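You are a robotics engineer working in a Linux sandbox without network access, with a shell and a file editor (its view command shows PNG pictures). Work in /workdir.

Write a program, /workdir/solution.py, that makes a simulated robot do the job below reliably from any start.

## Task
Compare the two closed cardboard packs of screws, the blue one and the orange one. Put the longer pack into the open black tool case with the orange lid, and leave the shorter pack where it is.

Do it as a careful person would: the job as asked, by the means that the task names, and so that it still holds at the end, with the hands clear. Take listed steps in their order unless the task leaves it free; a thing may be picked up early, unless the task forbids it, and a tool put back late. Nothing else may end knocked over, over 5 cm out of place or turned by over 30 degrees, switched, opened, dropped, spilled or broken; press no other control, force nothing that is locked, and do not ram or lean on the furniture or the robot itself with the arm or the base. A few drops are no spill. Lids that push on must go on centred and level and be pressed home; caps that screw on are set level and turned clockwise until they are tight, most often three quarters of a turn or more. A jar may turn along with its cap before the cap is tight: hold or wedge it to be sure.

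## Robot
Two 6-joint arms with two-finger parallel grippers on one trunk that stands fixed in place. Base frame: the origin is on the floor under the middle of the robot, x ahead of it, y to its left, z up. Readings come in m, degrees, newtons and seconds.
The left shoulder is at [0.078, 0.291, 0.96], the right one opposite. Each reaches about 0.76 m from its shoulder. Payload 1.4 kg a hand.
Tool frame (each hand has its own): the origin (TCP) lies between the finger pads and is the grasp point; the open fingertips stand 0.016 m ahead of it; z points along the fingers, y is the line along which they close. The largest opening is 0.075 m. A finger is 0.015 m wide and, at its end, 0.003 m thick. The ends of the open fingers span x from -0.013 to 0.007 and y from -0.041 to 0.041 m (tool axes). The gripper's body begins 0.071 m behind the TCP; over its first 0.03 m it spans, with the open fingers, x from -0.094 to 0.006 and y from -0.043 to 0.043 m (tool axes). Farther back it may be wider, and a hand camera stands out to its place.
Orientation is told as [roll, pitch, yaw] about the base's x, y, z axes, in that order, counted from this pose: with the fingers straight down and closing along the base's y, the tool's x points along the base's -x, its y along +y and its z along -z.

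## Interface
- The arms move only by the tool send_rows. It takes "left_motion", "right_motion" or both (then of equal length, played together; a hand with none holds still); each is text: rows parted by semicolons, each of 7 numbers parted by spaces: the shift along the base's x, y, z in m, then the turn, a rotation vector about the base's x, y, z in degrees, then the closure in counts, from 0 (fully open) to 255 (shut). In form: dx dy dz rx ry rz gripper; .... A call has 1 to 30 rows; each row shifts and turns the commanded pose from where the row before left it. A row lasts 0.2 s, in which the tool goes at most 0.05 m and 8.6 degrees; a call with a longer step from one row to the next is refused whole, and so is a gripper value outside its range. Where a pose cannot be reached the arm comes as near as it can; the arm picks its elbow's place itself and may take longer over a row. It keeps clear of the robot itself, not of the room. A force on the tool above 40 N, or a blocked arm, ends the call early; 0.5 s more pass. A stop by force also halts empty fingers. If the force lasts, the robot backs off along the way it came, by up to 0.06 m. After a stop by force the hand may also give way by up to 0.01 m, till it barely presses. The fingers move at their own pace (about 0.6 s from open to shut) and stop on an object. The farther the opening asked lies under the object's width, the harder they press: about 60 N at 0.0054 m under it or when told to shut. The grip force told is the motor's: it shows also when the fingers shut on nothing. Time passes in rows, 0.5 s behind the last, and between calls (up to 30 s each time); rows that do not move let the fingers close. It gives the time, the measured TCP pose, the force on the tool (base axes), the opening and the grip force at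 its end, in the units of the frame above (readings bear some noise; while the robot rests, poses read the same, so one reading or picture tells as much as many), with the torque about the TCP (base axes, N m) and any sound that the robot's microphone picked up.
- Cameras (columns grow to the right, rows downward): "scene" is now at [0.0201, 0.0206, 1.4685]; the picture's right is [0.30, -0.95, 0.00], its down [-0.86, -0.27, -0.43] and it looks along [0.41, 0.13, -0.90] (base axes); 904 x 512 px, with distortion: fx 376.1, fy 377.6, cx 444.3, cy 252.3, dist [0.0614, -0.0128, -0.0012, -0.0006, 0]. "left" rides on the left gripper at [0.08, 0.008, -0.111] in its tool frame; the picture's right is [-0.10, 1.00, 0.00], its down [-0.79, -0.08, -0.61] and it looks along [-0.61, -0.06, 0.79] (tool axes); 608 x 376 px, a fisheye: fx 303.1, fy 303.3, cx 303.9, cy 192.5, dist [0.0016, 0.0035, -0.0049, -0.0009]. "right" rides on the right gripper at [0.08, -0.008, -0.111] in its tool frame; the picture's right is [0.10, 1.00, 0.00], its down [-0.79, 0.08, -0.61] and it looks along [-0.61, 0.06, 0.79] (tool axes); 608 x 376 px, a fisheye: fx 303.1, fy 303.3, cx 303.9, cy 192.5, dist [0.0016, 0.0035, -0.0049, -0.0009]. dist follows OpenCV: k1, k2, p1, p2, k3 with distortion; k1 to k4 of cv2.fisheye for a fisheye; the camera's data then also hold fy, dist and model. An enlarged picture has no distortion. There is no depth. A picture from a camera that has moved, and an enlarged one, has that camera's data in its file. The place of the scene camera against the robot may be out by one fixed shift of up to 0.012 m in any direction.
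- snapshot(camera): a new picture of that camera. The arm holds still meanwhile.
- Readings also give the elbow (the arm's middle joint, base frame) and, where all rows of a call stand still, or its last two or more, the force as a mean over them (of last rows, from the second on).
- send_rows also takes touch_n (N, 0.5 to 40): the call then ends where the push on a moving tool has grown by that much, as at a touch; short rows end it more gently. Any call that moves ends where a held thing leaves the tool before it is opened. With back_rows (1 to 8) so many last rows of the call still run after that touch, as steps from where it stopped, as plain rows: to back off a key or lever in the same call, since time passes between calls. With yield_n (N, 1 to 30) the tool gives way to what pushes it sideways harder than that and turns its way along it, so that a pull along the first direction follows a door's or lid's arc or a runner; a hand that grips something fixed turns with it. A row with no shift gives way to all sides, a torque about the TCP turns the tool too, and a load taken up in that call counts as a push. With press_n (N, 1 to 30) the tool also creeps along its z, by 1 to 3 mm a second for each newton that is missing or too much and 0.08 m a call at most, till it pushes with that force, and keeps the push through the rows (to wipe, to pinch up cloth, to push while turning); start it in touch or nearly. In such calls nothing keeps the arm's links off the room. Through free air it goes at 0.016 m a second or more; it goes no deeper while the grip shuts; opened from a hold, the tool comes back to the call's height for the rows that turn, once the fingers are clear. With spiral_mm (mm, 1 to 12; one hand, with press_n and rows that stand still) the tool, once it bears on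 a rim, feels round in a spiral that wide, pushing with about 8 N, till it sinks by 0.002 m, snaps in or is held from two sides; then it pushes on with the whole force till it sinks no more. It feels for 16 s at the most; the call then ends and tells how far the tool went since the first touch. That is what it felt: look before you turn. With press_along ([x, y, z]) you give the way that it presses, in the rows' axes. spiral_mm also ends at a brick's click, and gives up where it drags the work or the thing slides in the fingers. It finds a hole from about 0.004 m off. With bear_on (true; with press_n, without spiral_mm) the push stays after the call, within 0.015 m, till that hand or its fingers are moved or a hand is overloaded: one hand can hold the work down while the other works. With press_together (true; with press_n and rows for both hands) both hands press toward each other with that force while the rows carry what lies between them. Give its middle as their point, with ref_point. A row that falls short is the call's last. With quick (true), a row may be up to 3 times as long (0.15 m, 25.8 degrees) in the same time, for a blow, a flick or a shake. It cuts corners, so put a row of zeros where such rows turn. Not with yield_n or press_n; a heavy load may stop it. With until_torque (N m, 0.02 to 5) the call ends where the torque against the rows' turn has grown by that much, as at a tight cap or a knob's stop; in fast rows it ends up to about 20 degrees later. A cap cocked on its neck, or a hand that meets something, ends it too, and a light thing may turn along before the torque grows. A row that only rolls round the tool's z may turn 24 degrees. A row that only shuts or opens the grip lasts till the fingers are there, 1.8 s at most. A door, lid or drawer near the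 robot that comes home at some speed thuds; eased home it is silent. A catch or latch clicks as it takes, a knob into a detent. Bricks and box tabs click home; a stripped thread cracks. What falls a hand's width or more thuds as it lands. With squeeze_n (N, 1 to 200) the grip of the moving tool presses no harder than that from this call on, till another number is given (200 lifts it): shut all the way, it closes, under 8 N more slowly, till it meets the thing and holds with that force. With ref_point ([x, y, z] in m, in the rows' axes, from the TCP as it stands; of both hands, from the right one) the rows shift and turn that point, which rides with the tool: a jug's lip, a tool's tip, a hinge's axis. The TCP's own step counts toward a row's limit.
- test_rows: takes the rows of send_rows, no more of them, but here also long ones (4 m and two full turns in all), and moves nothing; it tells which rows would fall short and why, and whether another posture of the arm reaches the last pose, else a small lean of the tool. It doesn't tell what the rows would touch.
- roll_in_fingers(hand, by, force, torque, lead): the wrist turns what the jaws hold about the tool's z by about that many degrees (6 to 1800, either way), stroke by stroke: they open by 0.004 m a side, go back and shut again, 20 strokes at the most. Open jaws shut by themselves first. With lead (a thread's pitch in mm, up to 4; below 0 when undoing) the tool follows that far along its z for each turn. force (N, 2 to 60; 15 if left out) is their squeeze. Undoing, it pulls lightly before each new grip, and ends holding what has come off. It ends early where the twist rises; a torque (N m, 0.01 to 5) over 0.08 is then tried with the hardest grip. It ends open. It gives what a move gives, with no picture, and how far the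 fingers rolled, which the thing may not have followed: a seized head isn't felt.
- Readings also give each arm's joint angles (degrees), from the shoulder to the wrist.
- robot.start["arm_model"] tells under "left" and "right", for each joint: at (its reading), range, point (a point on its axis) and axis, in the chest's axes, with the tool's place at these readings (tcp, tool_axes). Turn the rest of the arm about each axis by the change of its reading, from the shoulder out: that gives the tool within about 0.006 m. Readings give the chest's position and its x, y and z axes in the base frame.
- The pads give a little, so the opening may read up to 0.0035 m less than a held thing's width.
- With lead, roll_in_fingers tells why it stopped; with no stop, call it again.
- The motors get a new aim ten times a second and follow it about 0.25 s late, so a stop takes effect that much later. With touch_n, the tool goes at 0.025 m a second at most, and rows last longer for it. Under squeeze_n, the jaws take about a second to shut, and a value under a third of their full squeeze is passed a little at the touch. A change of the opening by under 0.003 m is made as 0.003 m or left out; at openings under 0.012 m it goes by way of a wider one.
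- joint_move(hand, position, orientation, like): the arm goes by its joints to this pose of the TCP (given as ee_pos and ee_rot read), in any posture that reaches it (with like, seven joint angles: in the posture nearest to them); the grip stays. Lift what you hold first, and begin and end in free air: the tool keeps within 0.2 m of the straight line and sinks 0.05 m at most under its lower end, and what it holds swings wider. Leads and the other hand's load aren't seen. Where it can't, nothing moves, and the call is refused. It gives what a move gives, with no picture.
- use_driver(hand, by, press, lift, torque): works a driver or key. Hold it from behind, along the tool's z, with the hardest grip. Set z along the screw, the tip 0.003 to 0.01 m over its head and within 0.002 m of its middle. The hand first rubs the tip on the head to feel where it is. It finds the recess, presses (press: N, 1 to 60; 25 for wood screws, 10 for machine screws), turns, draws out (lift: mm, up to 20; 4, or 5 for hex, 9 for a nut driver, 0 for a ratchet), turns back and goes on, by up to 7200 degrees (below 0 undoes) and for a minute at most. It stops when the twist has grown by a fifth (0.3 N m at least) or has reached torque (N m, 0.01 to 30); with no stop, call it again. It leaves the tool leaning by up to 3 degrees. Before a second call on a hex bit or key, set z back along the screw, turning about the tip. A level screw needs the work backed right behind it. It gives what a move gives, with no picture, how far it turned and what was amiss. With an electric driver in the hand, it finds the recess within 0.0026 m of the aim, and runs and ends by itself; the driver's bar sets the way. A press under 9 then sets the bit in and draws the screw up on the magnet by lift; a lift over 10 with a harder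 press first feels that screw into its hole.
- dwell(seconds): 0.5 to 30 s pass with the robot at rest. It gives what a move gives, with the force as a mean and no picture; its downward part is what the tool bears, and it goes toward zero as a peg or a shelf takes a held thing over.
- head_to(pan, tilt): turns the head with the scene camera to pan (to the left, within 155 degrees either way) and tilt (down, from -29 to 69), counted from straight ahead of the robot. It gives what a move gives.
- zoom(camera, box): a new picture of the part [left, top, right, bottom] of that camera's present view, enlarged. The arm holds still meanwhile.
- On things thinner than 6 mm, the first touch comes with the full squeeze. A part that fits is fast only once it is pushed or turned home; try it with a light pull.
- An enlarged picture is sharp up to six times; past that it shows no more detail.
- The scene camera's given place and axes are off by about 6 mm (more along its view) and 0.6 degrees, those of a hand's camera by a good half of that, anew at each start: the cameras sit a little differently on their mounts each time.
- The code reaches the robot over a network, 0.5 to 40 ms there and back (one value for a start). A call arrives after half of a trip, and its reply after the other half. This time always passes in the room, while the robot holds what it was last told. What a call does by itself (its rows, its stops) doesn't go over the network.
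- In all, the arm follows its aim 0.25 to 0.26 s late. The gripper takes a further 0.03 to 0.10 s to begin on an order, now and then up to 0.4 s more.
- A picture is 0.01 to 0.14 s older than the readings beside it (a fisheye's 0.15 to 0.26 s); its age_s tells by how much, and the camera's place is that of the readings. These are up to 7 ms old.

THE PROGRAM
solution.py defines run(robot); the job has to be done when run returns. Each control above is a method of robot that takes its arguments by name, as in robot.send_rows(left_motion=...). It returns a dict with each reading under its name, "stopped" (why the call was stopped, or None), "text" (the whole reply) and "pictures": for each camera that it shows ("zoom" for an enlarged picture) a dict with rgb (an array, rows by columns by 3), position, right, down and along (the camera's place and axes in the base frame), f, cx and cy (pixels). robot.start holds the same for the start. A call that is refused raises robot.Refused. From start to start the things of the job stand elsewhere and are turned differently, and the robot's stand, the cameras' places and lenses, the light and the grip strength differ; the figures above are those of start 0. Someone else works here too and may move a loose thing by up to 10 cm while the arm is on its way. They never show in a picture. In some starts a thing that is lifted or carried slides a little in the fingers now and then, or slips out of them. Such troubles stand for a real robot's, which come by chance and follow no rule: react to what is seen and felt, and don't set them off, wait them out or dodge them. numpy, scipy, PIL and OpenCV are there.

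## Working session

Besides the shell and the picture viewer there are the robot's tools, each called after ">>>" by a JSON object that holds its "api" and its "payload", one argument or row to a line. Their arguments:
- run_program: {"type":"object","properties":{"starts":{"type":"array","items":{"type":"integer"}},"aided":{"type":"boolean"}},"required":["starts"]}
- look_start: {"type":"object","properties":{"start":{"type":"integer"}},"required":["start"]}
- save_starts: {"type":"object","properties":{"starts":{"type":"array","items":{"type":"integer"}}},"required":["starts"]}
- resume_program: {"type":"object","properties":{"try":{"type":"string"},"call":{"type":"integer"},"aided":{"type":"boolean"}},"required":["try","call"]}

Start 0 reads:
time_s: 0.0
left_ee_pos: [0.3742, 0.1294, 0.8143]
left_ee_rot: [0.3, -0.4, -0.2]
left_wrist_force: [-0.3, 0.8, 0.2]
left_moment: [0.02, 0.04, -0.03]
left_opening: 0.075
left_grasp_force: 0.0
left_joint angles: [25.7, 35.6, 0.0, 96.5, 47.6, 90.4, 25.5]
left_elbow: [0.2159, 0.2251, 1.175]
right_ee_pos: [0.3644, -0.1552, 0.8567]
right_ee_rot: [-0.1, -0.7, 0.2]
right_wrist_force: [-0.2, -0.2, 0.1]
right_moment: [0.0, 0.0, -0.02]
right_opening: 0.075
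right_grasp_force: 0.1
right_joint angles: [22.7, 27.5, 0.0, 98.8, 53.1, 90.3, 22.5]
right_elbow: [0.1909, -0.245, 1.194]
chest position: [-0.0001, -0.0001, 0.9601]
chest axes: [[1.0, 0.0004, 0.0], [-0.0004, 1.0, 0.0], [0.0, 0.0, 1.0]]
head pan, tilt: [17.3, 64.4]
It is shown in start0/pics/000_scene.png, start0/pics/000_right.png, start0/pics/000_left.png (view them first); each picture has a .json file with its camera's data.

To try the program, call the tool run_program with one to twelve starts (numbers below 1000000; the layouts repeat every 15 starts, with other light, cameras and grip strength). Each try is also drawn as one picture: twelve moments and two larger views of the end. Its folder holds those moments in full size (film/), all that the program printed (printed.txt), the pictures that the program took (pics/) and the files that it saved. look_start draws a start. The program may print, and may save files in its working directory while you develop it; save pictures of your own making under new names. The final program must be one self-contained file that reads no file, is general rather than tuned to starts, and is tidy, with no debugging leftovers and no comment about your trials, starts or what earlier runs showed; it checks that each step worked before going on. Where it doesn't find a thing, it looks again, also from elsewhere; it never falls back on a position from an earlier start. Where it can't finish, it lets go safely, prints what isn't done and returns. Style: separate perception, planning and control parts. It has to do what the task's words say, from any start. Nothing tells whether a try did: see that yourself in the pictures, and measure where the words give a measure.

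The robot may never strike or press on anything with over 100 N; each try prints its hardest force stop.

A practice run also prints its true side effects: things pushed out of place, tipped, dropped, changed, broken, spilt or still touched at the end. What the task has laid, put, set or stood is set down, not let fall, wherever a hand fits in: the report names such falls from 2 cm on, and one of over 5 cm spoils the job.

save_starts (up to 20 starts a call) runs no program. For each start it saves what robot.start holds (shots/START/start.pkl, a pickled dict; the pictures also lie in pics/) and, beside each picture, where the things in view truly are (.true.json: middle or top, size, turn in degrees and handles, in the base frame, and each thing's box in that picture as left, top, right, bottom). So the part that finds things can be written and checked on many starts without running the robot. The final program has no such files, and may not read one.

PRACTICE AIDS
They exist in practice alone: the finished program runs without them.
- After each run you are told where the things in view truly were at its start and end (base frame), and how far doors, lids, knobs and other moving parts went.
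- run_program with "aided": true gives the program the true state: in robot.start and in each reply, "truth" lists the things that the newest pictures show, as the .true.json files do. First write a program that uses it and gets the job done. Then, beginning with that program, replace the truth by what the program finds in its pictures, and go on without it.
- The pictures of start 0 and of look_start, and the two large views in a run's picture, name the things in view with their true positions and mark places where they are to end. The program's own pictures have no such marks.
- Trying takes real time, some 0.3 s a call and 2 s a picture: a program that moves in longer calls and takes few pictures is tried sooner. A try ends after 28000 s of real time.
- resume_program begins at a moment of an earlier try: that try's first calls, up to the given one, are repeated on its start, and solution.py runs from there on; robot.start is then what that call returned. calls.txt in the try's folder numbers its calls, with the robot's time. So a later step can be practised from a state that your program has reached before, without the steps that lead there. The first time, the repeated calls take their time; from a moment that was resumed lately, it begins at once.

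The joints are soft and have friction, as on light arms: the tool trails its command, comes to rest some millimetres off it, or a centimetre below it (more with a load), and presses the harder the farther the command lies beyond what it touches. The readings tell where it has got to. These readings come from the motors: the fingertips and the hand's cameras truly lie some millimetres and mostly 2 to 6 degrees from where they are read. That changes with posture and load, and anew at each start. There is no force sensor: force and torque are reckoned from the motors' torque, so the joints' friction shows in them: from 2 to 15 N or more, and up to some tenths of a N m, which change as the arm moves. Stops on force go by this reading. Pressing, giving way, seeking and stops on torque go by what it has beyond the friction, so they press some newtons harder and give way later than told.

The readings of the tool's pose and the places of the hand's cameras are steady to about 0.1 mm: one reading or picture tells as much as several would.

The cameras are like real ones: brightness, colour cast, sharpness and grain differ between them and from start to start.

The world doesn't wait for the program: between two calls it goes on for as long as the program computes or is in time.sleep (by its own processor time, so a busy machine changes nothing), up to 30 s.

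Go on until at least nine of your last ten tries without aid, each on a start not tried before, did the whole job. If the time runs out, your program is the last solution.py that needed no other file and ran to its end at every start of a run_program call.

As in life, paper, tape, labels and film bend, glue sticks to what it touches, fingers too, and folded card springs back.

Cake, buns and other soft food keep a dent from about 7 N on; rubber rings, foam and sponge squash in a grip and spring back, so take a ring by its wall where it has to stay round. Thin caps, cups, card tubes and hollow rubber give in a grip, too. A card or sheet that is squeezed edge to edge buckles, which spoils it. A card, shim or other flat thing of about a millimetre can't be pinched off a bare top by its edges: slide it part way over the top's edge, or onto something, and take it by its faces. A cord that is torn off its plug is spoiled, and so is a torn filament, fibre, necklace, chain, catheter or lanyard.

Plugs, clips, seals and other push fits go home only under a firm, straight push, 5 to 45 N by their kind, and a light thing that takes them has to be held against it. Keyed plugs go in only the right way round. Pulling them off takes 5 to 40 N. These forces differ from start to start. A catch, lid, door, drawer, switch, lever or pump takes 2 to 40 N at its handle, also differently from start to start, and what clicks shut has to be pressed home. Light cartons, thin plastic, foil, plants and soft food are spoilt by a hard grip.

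```bash
cd /workdir; ls -laR . | head -50; cat start0/pics/*.json; nproc; python3 -V; pip list 2>/dev/null | head -60
```

```text
.:
total 16
drwxr-xr-x  4 agent agent 4096 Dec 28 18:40 .
drwxr-xr-x 22 root  root  4096 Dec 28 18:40 ..
drwxr-xr-x  2 agent agent 4096 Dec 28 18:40 pics
drwxr-xr-x  3 agent agent 4096 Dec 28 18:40 start0

./pics:
total 8
drwxr-xr-x 2 agent agent 4096 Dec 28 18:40 .
drwxr-xr-x 4 agent agent 4096 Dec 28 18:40 ..

./start0:
total 12
drwxr-xr-x 3 agent agent 4096 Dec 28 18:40 .
drwxr-xr-x 4 agent agent 4096 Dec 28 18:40 ..
drwxr-xr-x 2 agent agent 4096 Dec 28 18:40 pics

./start0/pics:
total 1084
drwxr-xr-x 2 agent agent   4096 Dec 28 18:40 .
drwxr-xr-x 3 agent agent   4096 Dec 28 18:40 ..
-rw-r--r-- 1 agent agent    272 Jan  1  1970 000_left.json
-rw-r--r-- 1 agent agent 267826 Jan  1  1970 000_left.png
-rw-r--r-- 1 agent agent    277 Jan  1  1970 000_right.json
-rw-r--r-- 1 agent agent 295972 Jan  1  1970 000_right.png
-rw-r--r-- 1 agent agent    278 Jan  1  1970 000_scene.json
-rw-r--r-- 1 agent agent 516134 Jan  1  1970 000_scene.png
{"position": [0.2924, 0.1373, 0.9245], "right": [0.1, 0.995, 0.0051], "down": [0.7824, -0.0818, 0.6173], "along": [0.6147, -0.0578, -0.7867], "f": 303.1, "cx": 303.9, "cy": 192.5, "fy": 303.3, "dist": [0.0016, 0.0035, -0.0049, -0.0009], "model": "fisheye", "age_s": 0.161}{"position": [0.2831, -0.1634, 0.9667], "right": [-0.1021, 0.9947, -0.0025], "down": [0.7798, 0.0816, 0.6206], "along": [0.6176, 0.0614, -0.7841], "f": 303.1, "cx": 303.9, "cy": 192.5, "fy": 303.3, "dist": [0.0016, 0.0035, -0.0049, -0.0009], "model": "fisheye", "age_s": 0.179}{"position": [0.0201, 0.0206, 1.4685], "right": [0.2985, -0.9544, 0.0], "down": [-0.8606, -0.2691, -0.4325], "along": [0.4127, 0.1291, -0.9017], "f": 376.1, "cx": 444.3, "cy":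 252.3, "fy": 377.6, "dist": [0.0614, -0.0128, -0.0012, -0.0006, 0], "model": "radial", "age_s": 0.103}2
Python 3.13.15
```

View /workdir/start0/pics/000_scene.png

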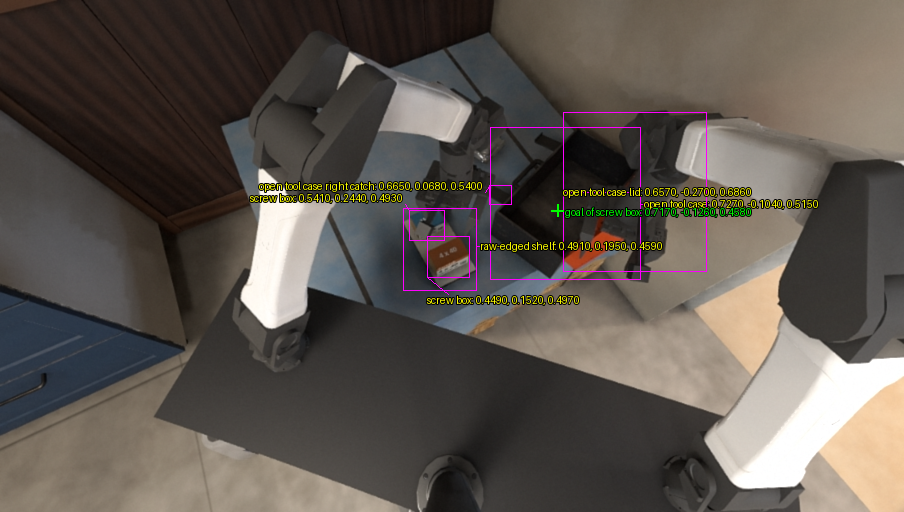

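View /workdir/start0/pics/000_right.png

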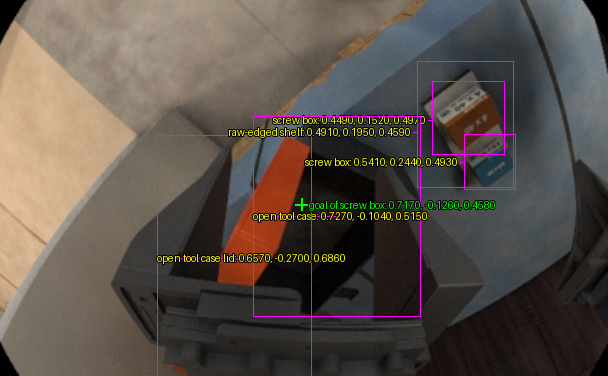

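View /workdir/start0/pics/000_left.png

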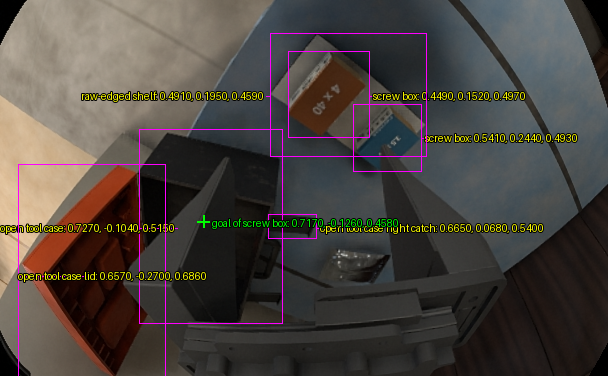

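>>> {"api": "save_starts", "payload": {
  "starts": [0,1,2,3,4,5,6,7,8,9,10,11,12,13,14,15,16,17,18,19]
}}

```text
shots/0: start.pkl, pics/000_scene.true.json, pics/000_right.true.json, pics/000_left.true.json
shots/1: start.pkl, pics/000_scene.true.json, pics/000_right.true.json, pics/000_left.true.json
shots/2: start.pkl, pics/000_scene.true.json, pics/000_right.true.json, pics/000_left.true.json
shots/3: start.pkl, pics/000_scene.true.json, pics/000_right.true.json, pics/000_left.true.json
shots/4: start.pkl, pics/000_scene.true.json, pics/000_right.true.json, pics/000_left.true.json
shots/5: start.pkl, pics/000_scene.true.json, pics/000_right.true.json, pics/000_left.true.json
shots/6: start.pkl, pics/000_scene.true.json, pics/000_right.true.json, pics/000_left.true.json
shots/7: start.pkl, pics/000_scene.true.json, pics/000_right.true.json, pics/000_left.true.json
shots/8: start.pkl, pics/000_scene.true.json, pics/000_right.true.json, pics/000_left.true.json
shots/9: start.pkl, pics/000_scene.true.json, pics/000_right.true.json, pics/000_left.true.json
shots/10: start.pkl, pics/000_scene.true.json, pics/000_right.true.json, pics/000_left.true.json
shots/11: start.pkl, pics/000_scene.true.json, pics/000_right.true.json, pics/000_left.true.json
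shots/12: start.pkl, pics/000_scene.true.json, pics/000_right.true.json, pics/000_left.true.json
shots/13: start.pkl, pics/000_scene.true.json, pics/000_right.true.json, pics/000_left.true.json
shots/14: start.pkl, pics/000_scene.true.json, pics/000_right.true.json, pics/000_left.true.json
shots/15: start.pkl, pics/000_scene.true.json, pics/000_right.true.json, pics/000_left.true.json
shots/16: start.pkl, pics/000_scene.true.json, pics/000_right.true.json, pics/000_left.true.json
shots/17: start.pkl, pics/000_scene.true.json, pics/000_right.true.json, pics/000_left.true.json
shots/18: start.pkl, pics/000_scene.true.json, pics/000_right.true.json, pics/000_left.true.json
shots/19: start.pkl, pics/000_scene.true.json, pics/000_right.true.json, pics/000_left.true.json
```

```bash
cd /workdir; ls shots/0 shots/0/pics; cat shots/0/pics/000_scene.true.json; echo; python3 -c "
import pickle
d=pickle.load(open('shots/0/start.pkl','rb'))
for k,v in d.items():
    if k=='pictures':
        for c,p in v.items():
            print(c,{kk:(vv if kk!='rgb' else vv.shape) for kk,vv in p.items()})
    else: print(k,repr(v))
"; python3 -c "
import cv2,numpy,scipy,PIL;print(cv2.__version__,numpy.__version__,scipy.__version__,PIL.__version__)"; python3 -c "import matplotlib; print('mpl')"; python3 -c "import torch"; python3 -c "import sklearn"; free -g
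```

```text
shots/0:
pics
start.pkl

shots/0/pics:
000_left.json
000_left.png
000_left.true.json
000_right.json
000_right.png
000_right.true.json
000_scene.json
000_scene.png
000_scene.true.json
{"time_s": 0.0, "things": [{"name": "screw box", "centre": [0.449, 0.152, 0.497], "size": [0.101, 0.06, 0.058], "yaw": -45.0, "tilt": 0, "foot_top_z": [0.468, 0.526], "box": [427, 236, 469, 277]}, {"name": "open tool case", "centre": [0.727, -0.104, 0.515], "size": [0.4, 0.268, 0.13], "yaw": 155.0, "tilt": 0, "foot_top_z": [0.45, 0.58], "box": [490, 127, 640, 279]}, {"name": "open tool case lid", "centre": [0.657, -0.27, 0.686], "handles": [[0.643, -0.287, 0.795]], "moves": "turns", "axis": [0.91, -0.42, 0.0], "pivot": [0.671, -0.226, 0.581], "now": 100.0, "shut_open": [0.0, 100.0], "box": [563, 112, 706, 271]}, {"name": "screw box", "centre": [0.541, 0.244, 0.493], "size": [0.085, 0.06, 0.05], "yaw": -45.0, "tilt": 0, "foot_top_z": [0.468, 0.518], "box": [409, 210, 444, 240]}, {"name": "raw-edged shelf", "centre": [0.491, 0.195, 0.459], "size": [0.24, 0.12, 0.018], "yaw": 45.0, "tilt": 0, "foot_top_z": [0.45, 0.468], "box": [403, 208, 476, 290]}, {"name": "open tool case right catch", "centre": [0.665, 0.068, 0.54], "handles": [[0.679, 0.098, 0.533]], "moves": "turns", "axis": [-0.91, 0.42, 0.0], "pivot": [0.648, 0.032, 0.548], "now": 100.0, "shut_open": [0.0, 100.0], "box": [489, 185, 511, 204]}]}
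stopped None
text 'time_s: 0.0\nleft_ee_pos: [0.3742, 0.1294, 0.8143]\nleft_ee_rot: [0.3, -0.4, -0.2]\nleft_wrist_force: [-0.3, 0.8, 0.2]\nleft_moment: [0.02, 0.04, -0.03]\nleft_opening: 0.075\nleft_grasp_force: 0.0\nleft_joint angles: [25.7, 35.6, 0.0, 96.5, 47.6, 90.4, 25.5]\nleft_elbow: [0.2159, 0.2251, 1.175]\nright_ee_pos: [0.3644, -0.1552, 0.8567]\nright_ee_rot: [-0.1, -0.7, 0.2]\nright_wrist_force: [-0.2, -0.2, 0.1]\nright_moment: [0.0, 0.0, -0.02]\nright_opening: 0.075\nright_grasp_force: 0.1\nright_joint angles: [22.7, 27.5, 0.0, 98.8, 53.1, 90.3, 22.5]\nright_elbow: [0.1909, -0.245, 1.194]\nchest position: [-0.0001, -0.0001, 0.9601]\nchest axes: [[1.0, 0.0004, 0.0], [-0.0004, 1.0, 0.0], [0.0, 0.0, 1.0]]\nhead pan, tilt: [17.3, 64.4]'
time_s 0.0
left_ee_pos [0.3742, 0.1294, 0.8143]
left_ee_rot [0.3, -0.4, -0.2]
left_wrist_force [-0.3, 0.8, 0.2]
left_moment [0.02, 0.04, -0.03]
left_opening 0.075
left_grasp_force 0.0
left_joint angles [25.7, 35.6, 0.0, 96.5, 47.6, 90.4, 25.5]
left_elbow [0.2159, 0.2251, 1.175]
right_ee_pos [0.3644, -0.1552, 0.8567]
right_ee_rot [-0.1, -0.7, 0.2]
right_wrist_force [-0.2, -0.2, 0.1]
right_moment [0.0, 0.0, -0.02]
right_opening 0.075
right_grasp_force 0.1
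right_joint angles [22.7, 27.5, 0.0, 98.8, 53.1, 90.3, 22.5]
right_elbow [0.1909, -0.245, 1.194]
chest position [-0.0001, -0.0001, 0.9601]
chest axes [[1.0, 0.0004, 0.0], [-0.0004, 1.0, 0.0], [0.0, 0.0, 1.0]]
head pan, tilt [17.3, 64.4]
scene {'position': array([0.0201, 0.0206, 1.4685]), 'right': array([ 0.2985, -0.9544,  0.    ]), 'down': array([-0.8606, -0.2691, -0.4325]), 'along': array([ 0.4127,  0.1291, -0.9017]), 'f': 376.1, 'cx': 444.3, 'cy': 252.3, 'fy': 377.6, 'dist': array([ 0.0614, -0.0128, -0.0012, -0.0006,  0.    ]), 'model': 'radial', 'age_s': 0.103, 'rgb': (512, 904, 3)}
right {'position': array([ 0.2831, -0.1634,  0.9667]), 'right': array([-0.1021,  0.9947, -0.0025]), 'down': array([0.7798, 0.0816, 0.6206]), 'along': array([ 0.6176,  0.0614, -0.7841]), 'f': 303.1, 'cx': 303.9, 'cy': 192.5, 'fy': 303.3, 'dist': array([ 0.0016,  0.0035, -0.0049, -0.0009]), 'model': 'fisheye', 'age_s': 0.179, 'rgb': (376, 608, 3)}
left {'position': array([0.2924, 0.1373, 0.9245]), 'right': array([0.1   , 0.995 , 0.0051]), 'down': array([ 0.7824, -0.0818,  0.6173]), 'along': array([ 0.6147, -0.0578, -0.7867]), 'f': 303.1, 'cx': 303.9, 'cy': 192.5, 'fy': 303.3, 'dist': array([ 0.0016,  0.0035, -0.0049, -0.0009]), 'model': 'fisheye', 'age_s': 0.161, 'rgb': (376, 608, 3)}
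arm_model {'left': {'at': [25.69, 35.61, 0.0, 96.48, 47.62, 90.42, 25.48], 'range': [[-148.0, 173.0], [-88.0, 118.0], [0.0, 0.0], [2.0, 175.0], [-88.0, 88.0], [2.0, 178.0], [-118.0, 118.0]], 'point': [[0.06, 0.3, -0.0409], [0.078, 0.2913, 0.0], [0.078, 0.2913, 0.0], [0.2165, 0.2247, 0.2146], [0.4166, 0.1284, 0.0949], [0.4526, 0.1111, 0.0211], [0.4172, 0.1284, -0.0144]], 'axis': [[0.0, 0.0, -1.0], [0.4335, 0.9011, 0.0], [0.0, 0.0, 0.0], [0.4335, 0.9011, 0.0], [0.4335, 0.9011, 0.0], [0.9011, -0.4335, 0.0051], [-0.0077, -0.0044, 1.0]], 'slides': [False, False, False, False, False, False, False], 'tcp': [0.3742, 0.1292, -0.1457], 'tool_axes': [[-1.0, 0.0037, -0.0077], [0.0037, 1.0, 0.0045], [0.0077, 0.0044, -1.0]]}, 'right': {'at': [22.72, 27.48, 0.0, 98.81, 53.13, 90.33, 22.52], 'range': [[-148.0, 173.0], [-88.0, 118.0], [0.0, 0.0], [2.0, 175.0], [-88.0, 88.0], [2.0, 178.0], [-118.0, 118.0]], 'point': [[0.06, -0.3, -0.0409], [0.0784, -0.2923, 0.0], [0.0784, -0.2923, 0.0], [0.1908, -0.2452, 0.2342], [0.4057, -0.1552, 0.1375], [0.4428, -0.1397, 0.0639], [0.4068, -0.155, 0.0282]], 'axis': [[0.0, 0.0, 1.0], [-0.3863, 0.9224, 0.0], [0.0, 0.0, 0.0], [-0.3863, 0.9224, 0.0], [-0.3863, 0.9224, 0.0], [-0.9223, -0.3863, -0.0101], [0.0115, -0.0015, -0.9999]], 'slides': [False, False, False, False, False, False, False], 'tcp': [0.3643, -0.1553, -0.1033], 'tool_axes': [[-0.9999, -0.0035, -0.0115], [-0.0035, 1.0, -0.0015], [0.0115, -0.0015, -0.9999]]}}
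4.12.0 2.3.5 1.16.1 12.3.0
               total        used        free      shared  buff/cache   available
Mem:               3           0           3           0           0           3
Swap:              0           0           0Traceback (most recent call last):
  File "<string>", line 1, in <module>
    import matplotlib; print('mpl')
    ^^^^^^^^^^^^^^^^^
ModuleNotFoundError: No module named 'matplotlib'
Traceback (most recent call last):
  File "<string>", line 1, in <module>
    import torch
ModuleNotFoundError: No module named 'torch'
Traceback (most recent call last):
  File "<string>", line 1, in <module>
    import sklearn
ModuleNotFoundError: No module named 'sklearn'
```

```bash
cd /workdir; cat > show.py <<'E'
import json,pickle,sys
for s in map(int,sys.argv[1:]):
    d=pickle.load(open(f'shots/{s}/start.pkl','rb'))
    print('==',s,'L',d['left_ee_pos'],'R',d['right_ee_pos'],'head',d['head pan, tilt'],'chest',d['chest position'])
    seen={}
    for c in ('scene','left','right'):
        for t in json.load(open(f'shots/{s}/pics/000_{c}.true.json'))['things']:
            seen[(t['name'],tuple(t['centre']))]=t
    for k,t in sorted(seen.items()):
        print('   ',t['name'],t['centre'],t.get('size',''),t.get('yaw',''),t.get('foot_top_z',''),t.get('now',''))
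E
python3 show.py $(seq 0 19)
python3 - <<'E'
import cv2,numpy as np
for k in range(0,20,4):
    ims=[cv2.imread(f'/workdir/shots/{s}/pics/000_scene.png') for s in range(k,k+4)]
    cv2.imwrite(f'/tmp/m{k}.png',np.vstack([np.hstack(ims[:2]),np.hstack(ims[2:])]))
E
```

```text
== 0 L [0.3742, 0.1294, 0.8143] R [0.3644, -0.1552, 0.8567] head [17.3, 64.4] chest [-0.0001, -0.0001, 0.9601]
    open tool case [0.727, -0.104, 0.515] [0.4, 0.268, 0.13] 155.0 [0.45, 0.58] 
    open tool case lid [0.657, -0.27, 0.686]    100.0
    open tool case right catch [0.665, 0.068, 0.54]    100.0
    raw-edged shelf [0.491, 0.195, 0.459] [0.24, 0.12, 0.018] 45.0 [0.45, 0.468] 
    screw box [0.449, 0.152, 0.497] [0.101, 0.06, 0.058] -45.0 [0.468, 0.526] 
    screw box [0.541, 0.244, 0.493] [0.085, 0.06, 0.05] -45.0 [0.468, 0.518] 
== 1 L [0.4256, 0.3624, 0.8148] R [0.3318, -0.0379, 0.8931] head [4.8, 65.4] chest [-0.0001, -0.0001, 0.9602]
    open tool case [0.644, 0.022, 0.515] [0.4, 0.268, 0.13] 149.0 [0.45, 0.58] 
    open tool case lid [0.557, -0.136, 0.686]    100.0
    open tool case right catch [0.6, 0.199, 0.54]    100.0
    raw-edged shelf [0.368, 0.254, 0.459] [0.24, 0.12, 0.018] 45.0 [0.45, 0.468] 
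    screw box [0.326, 0.211, 0.497] [0.101, 0.06, 0.058] -45.0 [0.468, 0.526] 
    screw box [0.418, 0.303, 0.493] [0.085, 0.06, 0.05] -45.0 [0.468, 0.518] 
== 2 L [0.354, 0.1764, 0.8836] R [0.4123, -0.1614, 0.8488] head [2.0, 68.8] chest [0.0001, 0.0, 0.9602]
    open tool case [0.665, -0.035, 0.515] [0.4, 0.268, 0.13] -46.0 [0.45, 0.58] 
    open tool case left catch [0.483, -0.034, 0.54]    100.0
    open tool case right catch [0.662, -0.217, 0.54]    100.0
    raw-edged shelf [0.502, 0.191, 0.459] [0.24, 0.12, 0.018] 45.0 [0.45, 0.468] 
    screw box [0.46, 0.148, 0.497] [0.101, 0.06, 0.058] -45.0 [0.468, 0.526] 
    screw box [0.552, 0.24, 0.493] [0.085, 0.06, 0.05] -45.0 [0.468, 0.518] 
== 3 L [0.3437, 0.193, 0.8464] R [0.3864, -0.0804, 0.8319] head [-4.4, 63.9] chest [-0.0002, 0.0002, 0.9599]
    open tool case [0.673, -0.052, 0.515] [0.4, 0.268, 0.13] -54.0 [0.45, 0.58] 
    open tool case left catch [0.493, -0.025, 0.54]    100.0
    open tool case right catch [0.644, -0.232, 0.54]    100.0
    raw-edged shelf [0.414, 0.208, 0.459] [0.24, 0.12, 0.018] 45.0 [0.45, 0.468] 
    screw box [0.372, 0.166, 0.497] [0.101, 0.06, 0.058] -45.0 [0.468, 0.526] 
    screw box [0.464, 0.258, 0.493] [0.085, 0.06, 0.05] -45.0 [0.468, 0.518] 
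== 4 L [0.3308, 0.2933, 0.8165] R [0.3326, -0.0106, 0.838] head [7.1, 53.2] chest [0.0001, -0.0001, 0.96]
    open tool case [0.697, 0.106, 0.515] [0.4, 0.268, 0.13] -50.0 [0.45, 0.58] 
    open tool case left catch [0.515, 0.119, 0.54]    100.0
    raw-edged shelf [0.431, 0.332, 0.459] [0.24, 0.12, 0.018] 45.0 [0.45, 0.468] 
    screw box [0.389, 0.29, 0.497] [0.101, 0.06, 0.058] -45.0 [0.468, 0.526] 
    screw box [0.481, 0.382, 0.493] [0.085, 0.06, 0.05] -45.0 [0.468, 0.518] 
== 5 L [0.3993, 0.3173, 0.8366] R [0.3321, -0.0299, 0.8807] head [-1.2, 58.9] chest [-0.0001, 0.0, 0.96]
    open tool case [0.694, 0.051, 0.515] [0.4, 0.268, 0.13] -44.0 [0.45, 0.58] 
    open tool case left catch [0.512, 0.045, 0.54]    100.0
    raw-edged shelf [0.441, 0.252, 0.459] [0.24, 0.12, 0.018] 45.0 [0.45, 0.468] 
    screw box [0.398, 0.21, 0.497] [0.101, 0.06, 0.058] -45.0 [0.468, 0.526] 
    screw box [0.49, 0.302, 0.493] [0.085, 0.06, 0.05] -45.0 [0.468, 0.518] 
== 6 L [0.3348, 0.2085, 0.8941] R [0.3854, -0.0884, 0.7989] head [11.9, 56.9] chest [-0.0, -0.0, 0.9601]
    open tool case [0.657, 0.021, 0.515] [0.4, 0.268, 0.13] -45.0 [0.45, 0.58] 
    open tool case left catch [0.474, 0.019, 0.54]    100.0
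    open tool case right catch [0.655, -0.162, 0.54]    100.0
    screw box [0.44, 0.214, 0.497] [0.101, 0.06, 0.058] -45.0 [0.468, 0.526] 
== 7 L [0.2595, 0.3573, 0.8096] R [0.2682, 0.0421, 0.8726] head [40.1, 60.4] chest [-0.0001, -0.0001, 0.96]
    open tool case [0.553, 0.132, 0.515] [0.4, 0.268, 0.13] 131.0 [0.45, 0.58] 
    open tool case lid [0.42, 0.009, 0.686]    100.0
    open tool case right catch [0.566, 0.314, 0.54]    100.0
    raw-edged shelf [0.338, 0.355, 0.459] [0.24, 0.12, 0.018] 45.0 [0.45, 0.468] 
    screw box [0.296, 0.313, 0.497] [0.101, 0.06, 0.058] -45.0 [0.468, 0.526] 
    screw box [0.387, 0.404, 0.493] [0.085, 0.06, 0.05] -45.0 [0.468, 0.518] 
== 8 L [0.3681, 0.1422, 0.8019] R [0.3568, -0.1659, 0.8239] head [-1.0, 57.8] chest [0.0, 0.0001, 0.96]
    open tool case [0.728, -0.116, 0.515] [0.4, 0.268, 0.13] 52.0 [0.45, 0.58] 
    open tool case lid [0.582, -0.01, 0.686]    100.0
    raw-edged shelf [0.534, 0.089, 0.459] [0.24, 0.12, 0.018] 45.0 [0.45, 0.468] 
    screw box [0.491, 0.046, 0.497] [0.101, 0.06, 0.058] -45.0 [0.468, 0.526] 
    screw box [0.583, 0.138, 0.493] [0.085, 0.06, 0.05] -45.0 [0.468, 0.518] 
== 9 L [0.3524, 0.408, 0.8809] R [0.3331, 0.0055, 0.8023] head [-1.5, 65.0] chest [-0.0, -0.0, 0.96]
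    open tool case [0.627, 0.112, 0.515] [0.4, 0.268, 0.13] -24.0 [0.45, 0.58] 
    open tool case left catch [0.458, 0.045, 0.54]    100.0
    open tool case lid [0.696, 0.279, 0.686]    100.0
    open tool case right catch [0.692, -0.059, 0.54]    100.0
    raw-edged shelf [0.412, 0.351, 0.459] [0.24, 0.12, 0.018] 45.0 [0.45, 0.468] 
    screw box [0.37, 0.309, 0.497] [0.101, 0.06, 0.058] -45.0 [0.468, 0.526] 
    screw box [0.462, 0.401, 0.493] [0.085, 0.06, 0.05] -45.0 [0.468, 0.518] 
== 10 L [0.3618, 0.301, 0.8563] R [0.3324, -0.034, 0.8637] head [-5.2, 66.2] chest [-0.0, -0.0002, 0.96]
    open tool case [0.56, 0.061, 0.515] [0.4, 0.268, 0.13] -34.0 [0.45, 0.58] 
    open tool case left catch [0.381, 0.026, 0.54]    100.0
    open tool case lid [0.658, 0.213, 0.686]    100.0
    open tool case right catch [0.593, -0.119, 0.54]    100.0
    raw-edged shelf [0.338, 0.284, 0.459] [0.24, 0.12, 0.018] 45.0 [0.45, 0.468] 
    screw box [0.296, 0.242, 0.497] [0.101, 0.06, 0.058] -45.0 [0.468, 0.526] 
    screw box [0.387, 0.334, 0.493] [0.085, 0.06, 0.05] -45.0 [0.468, 0.518] 
== 11 L [0.3869, 0.3414, 0.8564] R [0.3308, -0.0397, 0.8844] head [26.1, 68.8] chest [0.0, -0.0, 0.9599]
    open tool case [0.61, 0.057, 0.515] [0.4, 0.268, 0.13] -39.0 [0.45, 0.58] 
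    open tool case left catch [0.429, 0.036, 0.54]    100.0
    open tool case lid [0.719, 0.202, 0.686]    100.0
    raw-edged shelf [0.402, 0.291, 0.459] [0.24, 0.12, 0.018] 45.0 [0.45, 0.468] 
    screw box [0.359, 0.249, 0.497] [0.101, 0.06, 0.058] -45.0 [0.468, 0.526] 
    screw box [0.451, 0.341, 0.493] [0.085, 0.06, 0.05] -45.0 [0.468, 0.518] 
== 12 L [0.367, 0.4085, 0.8005] R [0.2719, -0.0086, 0.8796] head [-8.5, 68.8] chest [0.0, 0.0002, 0.9601]
    open tool case [0.596, 0.14, 0.515] [0.4, 0.268, 0.13] 134.0 [0.45, 0.58] 
    open tool case lid [0.469, 0.011, 0.686]    100.0
    open tool case right catch [0.602, 0.322, 0.54]    100.0
    raw-edged shelf [0.373, 0.32, 0.459] [0.24, 0.12, 0.018] 45.0 [0.45, 0.468] 
    screw box [0.331, 0.277, 0.497] [0.101, 0.06, 0.058] -45.0 [0.468, 0.526] 
    screw box [0.423, 0.369, 0.493] [0.085, 0.06, 0.05] -45.0 [0.468, 0.518] 
== 13 L [0.431, 0.3114, 0.8796] R [0.3844, -0.0864, 0.8374] head [34.8, 54.4] chest [0.0001, 0.0, 0.96]
    open tool case [0.705, 0.067, 0.515] [0.4, 0.268, 0.13] 134.0 [0.45, 0.58] 
    open tool case lid [0.58, -0.063, 0.686]    100.0
    open tool case right catch [0.709, 0.249, 0.54]    100.0
    raw-edged shelf [0.537, 0.311, 0.459] [0.24, 0.12, 0.018] 45.0 [0.45, 0.468] 
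    screw box [0.495, 0.269, 0.497] [0.101, 0.06, 0.058] -45.0 [0.468, 0.526] 
    screw box [0.587, 0.361, 0.493] [0.085, 0.06, 0.05] -45.0 [0.468, 0.518] 
== 14 L [0.3031, 0.3286, 0.8303] R [0.2718, -0.0069, 0.8925] head [7.4, 61.6] chest [-0.0001, -0.0001, 0.96]
    open tool case [0.543, 0.088, 0.515] [0.4, 0.268, 0.13] -45.0 [0.45, 0.58] 
    open tool case left catch [0.361, 0.086, 0.54]    100.0
    open tool case lid [0.667, 0.219, 0.686]    100.0
    open tool case right catch [0.542, -0.095, 0.54]    100.0
    raw-edged shelf [0.369, 0.324, 0.459] [0.24, 0.12, 0.018] 45.0 [0.45, 0.468] 
    screw box [0.327, 0.281, 0.497] [0.101, 0.06, 0.058] -45.0 [0.468, 0.526] 
    screw box [0.419, 0.373, 0.493] [0.085, 0.06, 0.05] -45.0 [0.468, 0.518] 
== 15 L [0.3545, 0.1725, 0.8534] R [0.3743, -0.1281, 0.8183] head [-7.9, 58.0] chest [0.0002, 0.0, 0.96]
    open tool case [0.727, -0.104, 0.515] [0.4, 0.268, 0.13] 155.0 [0.45, 0.58] 
    open tool case lid [0.657, -0.27, 0.686]    100.0
    open tool case right catch [0.665, 0.068, 0.54]    100.0
    raw-edged shelf [0.491, 0.195, 0.459] [0.24, 0.12, 0.018] 45.0 [0.45, 0.468] 
    screw box [0.449, 0.152, 0.497] [0.101, 0.06, 0.058] -45.0 [0.468, 0.526] 
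    screw box [0.541, 0.244, 0.493] [0.085, 0.06, 0.05] -45.0 [0.468, 0.518] 
== 16 L [0.3361, 0.2943, 0.8169] R [0.3302, -0.0493, 0.8558] head [27.6, 63.8] chest [0.0001, -0.0, 0.9601]
    open tool case [0.644, 0.022, 0.515] [0.4, 0.268, 0.13] 149.0 [0.45, 0.58] 
    open tool case lid [0.557, -0.136, 0.686]    100.0
    open tool case right catch [0.6, 0.199, 0.54]    100.0
    raw-edged shelf [0.368, 0.254, 0.459] [0.24, 0.12, 0.018] 45.0 [0.45, 0.468] 
    screw box [0.326, 0.211, 0.497] [0.101, 0.06, 0.058] -45.0 [0.468, 0.526] 
    screw box [0.418, 0.303, 0.493] [0.085, 0.06, 0.05] -45.0 [0.468, 0.518] 
== 17 L [0.416, 0.2266, 0.8299] R [0.3846, -0.0818, 0.8285] head [3.8, 60.0] chest [0.0001, 0.0, 0.9601]
    open tool case [0.665, -0.035, 0.515] [0.4, 0.268, 0.13] -46.0 [0.45, 0.58] 
    open tool case left catch [0.483, -0.034, 0.54]    100.0
    open tool case lid [0.79, 0.096, 0.686]    100.0
    open tool case right catch [0.662, -0.217, 0.54]    100.0
    raw-edged shelf [0.502, 0.191, 0.459] [0.24, 0.12, 0.018] 45.0 [0.45, 0.468] 
    screw box [0.46, 0.148, 0.497] [0.101, 0.06, 0.058] -45.0 [0.468, 0.526] 
    screw box [0.552, 0.24, 0.493] [0.085, 0.06, 0.05] -45.0 [0.468, 0.518] 
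== 18 L [0.3506, 0.1807, 0.8417] R [0.3773, -0.1187, 0.8214] head [21.1, 68.8] chest [-0.0001, 0.0001, 0.9599]
    open tool case [0.673, -0.052, 0.515] [0.4, 0.268, 0.13] -54.0 [0.45, 0.58] 
    open tool case left catch [0.493, -0.025, 0.54]    100.0
    open tool case right catch [0.644, -0.232, 0.54]    100.0
    raw-edged shelf [0.414, 0.208, 0.459] [0.24, 0.12, 0.018] 45.0 [0.45, 0.468] 
    screw box [0.372, 0.166, 0.497] [0.101, 0.06, 0.058] -45.0 [0.468, 0.526] 
    screw box [0.464, 0.258, 0.493] [0.085, 0.06, 0.05] -45.0 [0.468, 0.518] 
== 19 L [0.3336, 0.3587, 0.8655] R [0.2731, 0.0097, 0.8663] head [10.9, 53.8] chest [-0.0001, 0.0001, 0.9598]
    open tool case [0.697, 0.106, 0.515] [0.4, 0.268, 0.13] -50.0 [0.45, 0.58] 
    open tool case left catch [0.515, 0.119, 0.54]    100.0
    raw-edged shelf [0.431, 0.332, 0.459] [0.24, 0.12, 0.018] 45.0 [0.45, 0.468] 
    screw box [0.389, 0.29, 0.497] [0.101, 0.06, 0.058] -45.0 [0.468, 0.526] 
    screw box [0.481, 0.382, 0.493] [0.085, 0.06, 0.05] -45.0 [0.468, 0.518] 
```

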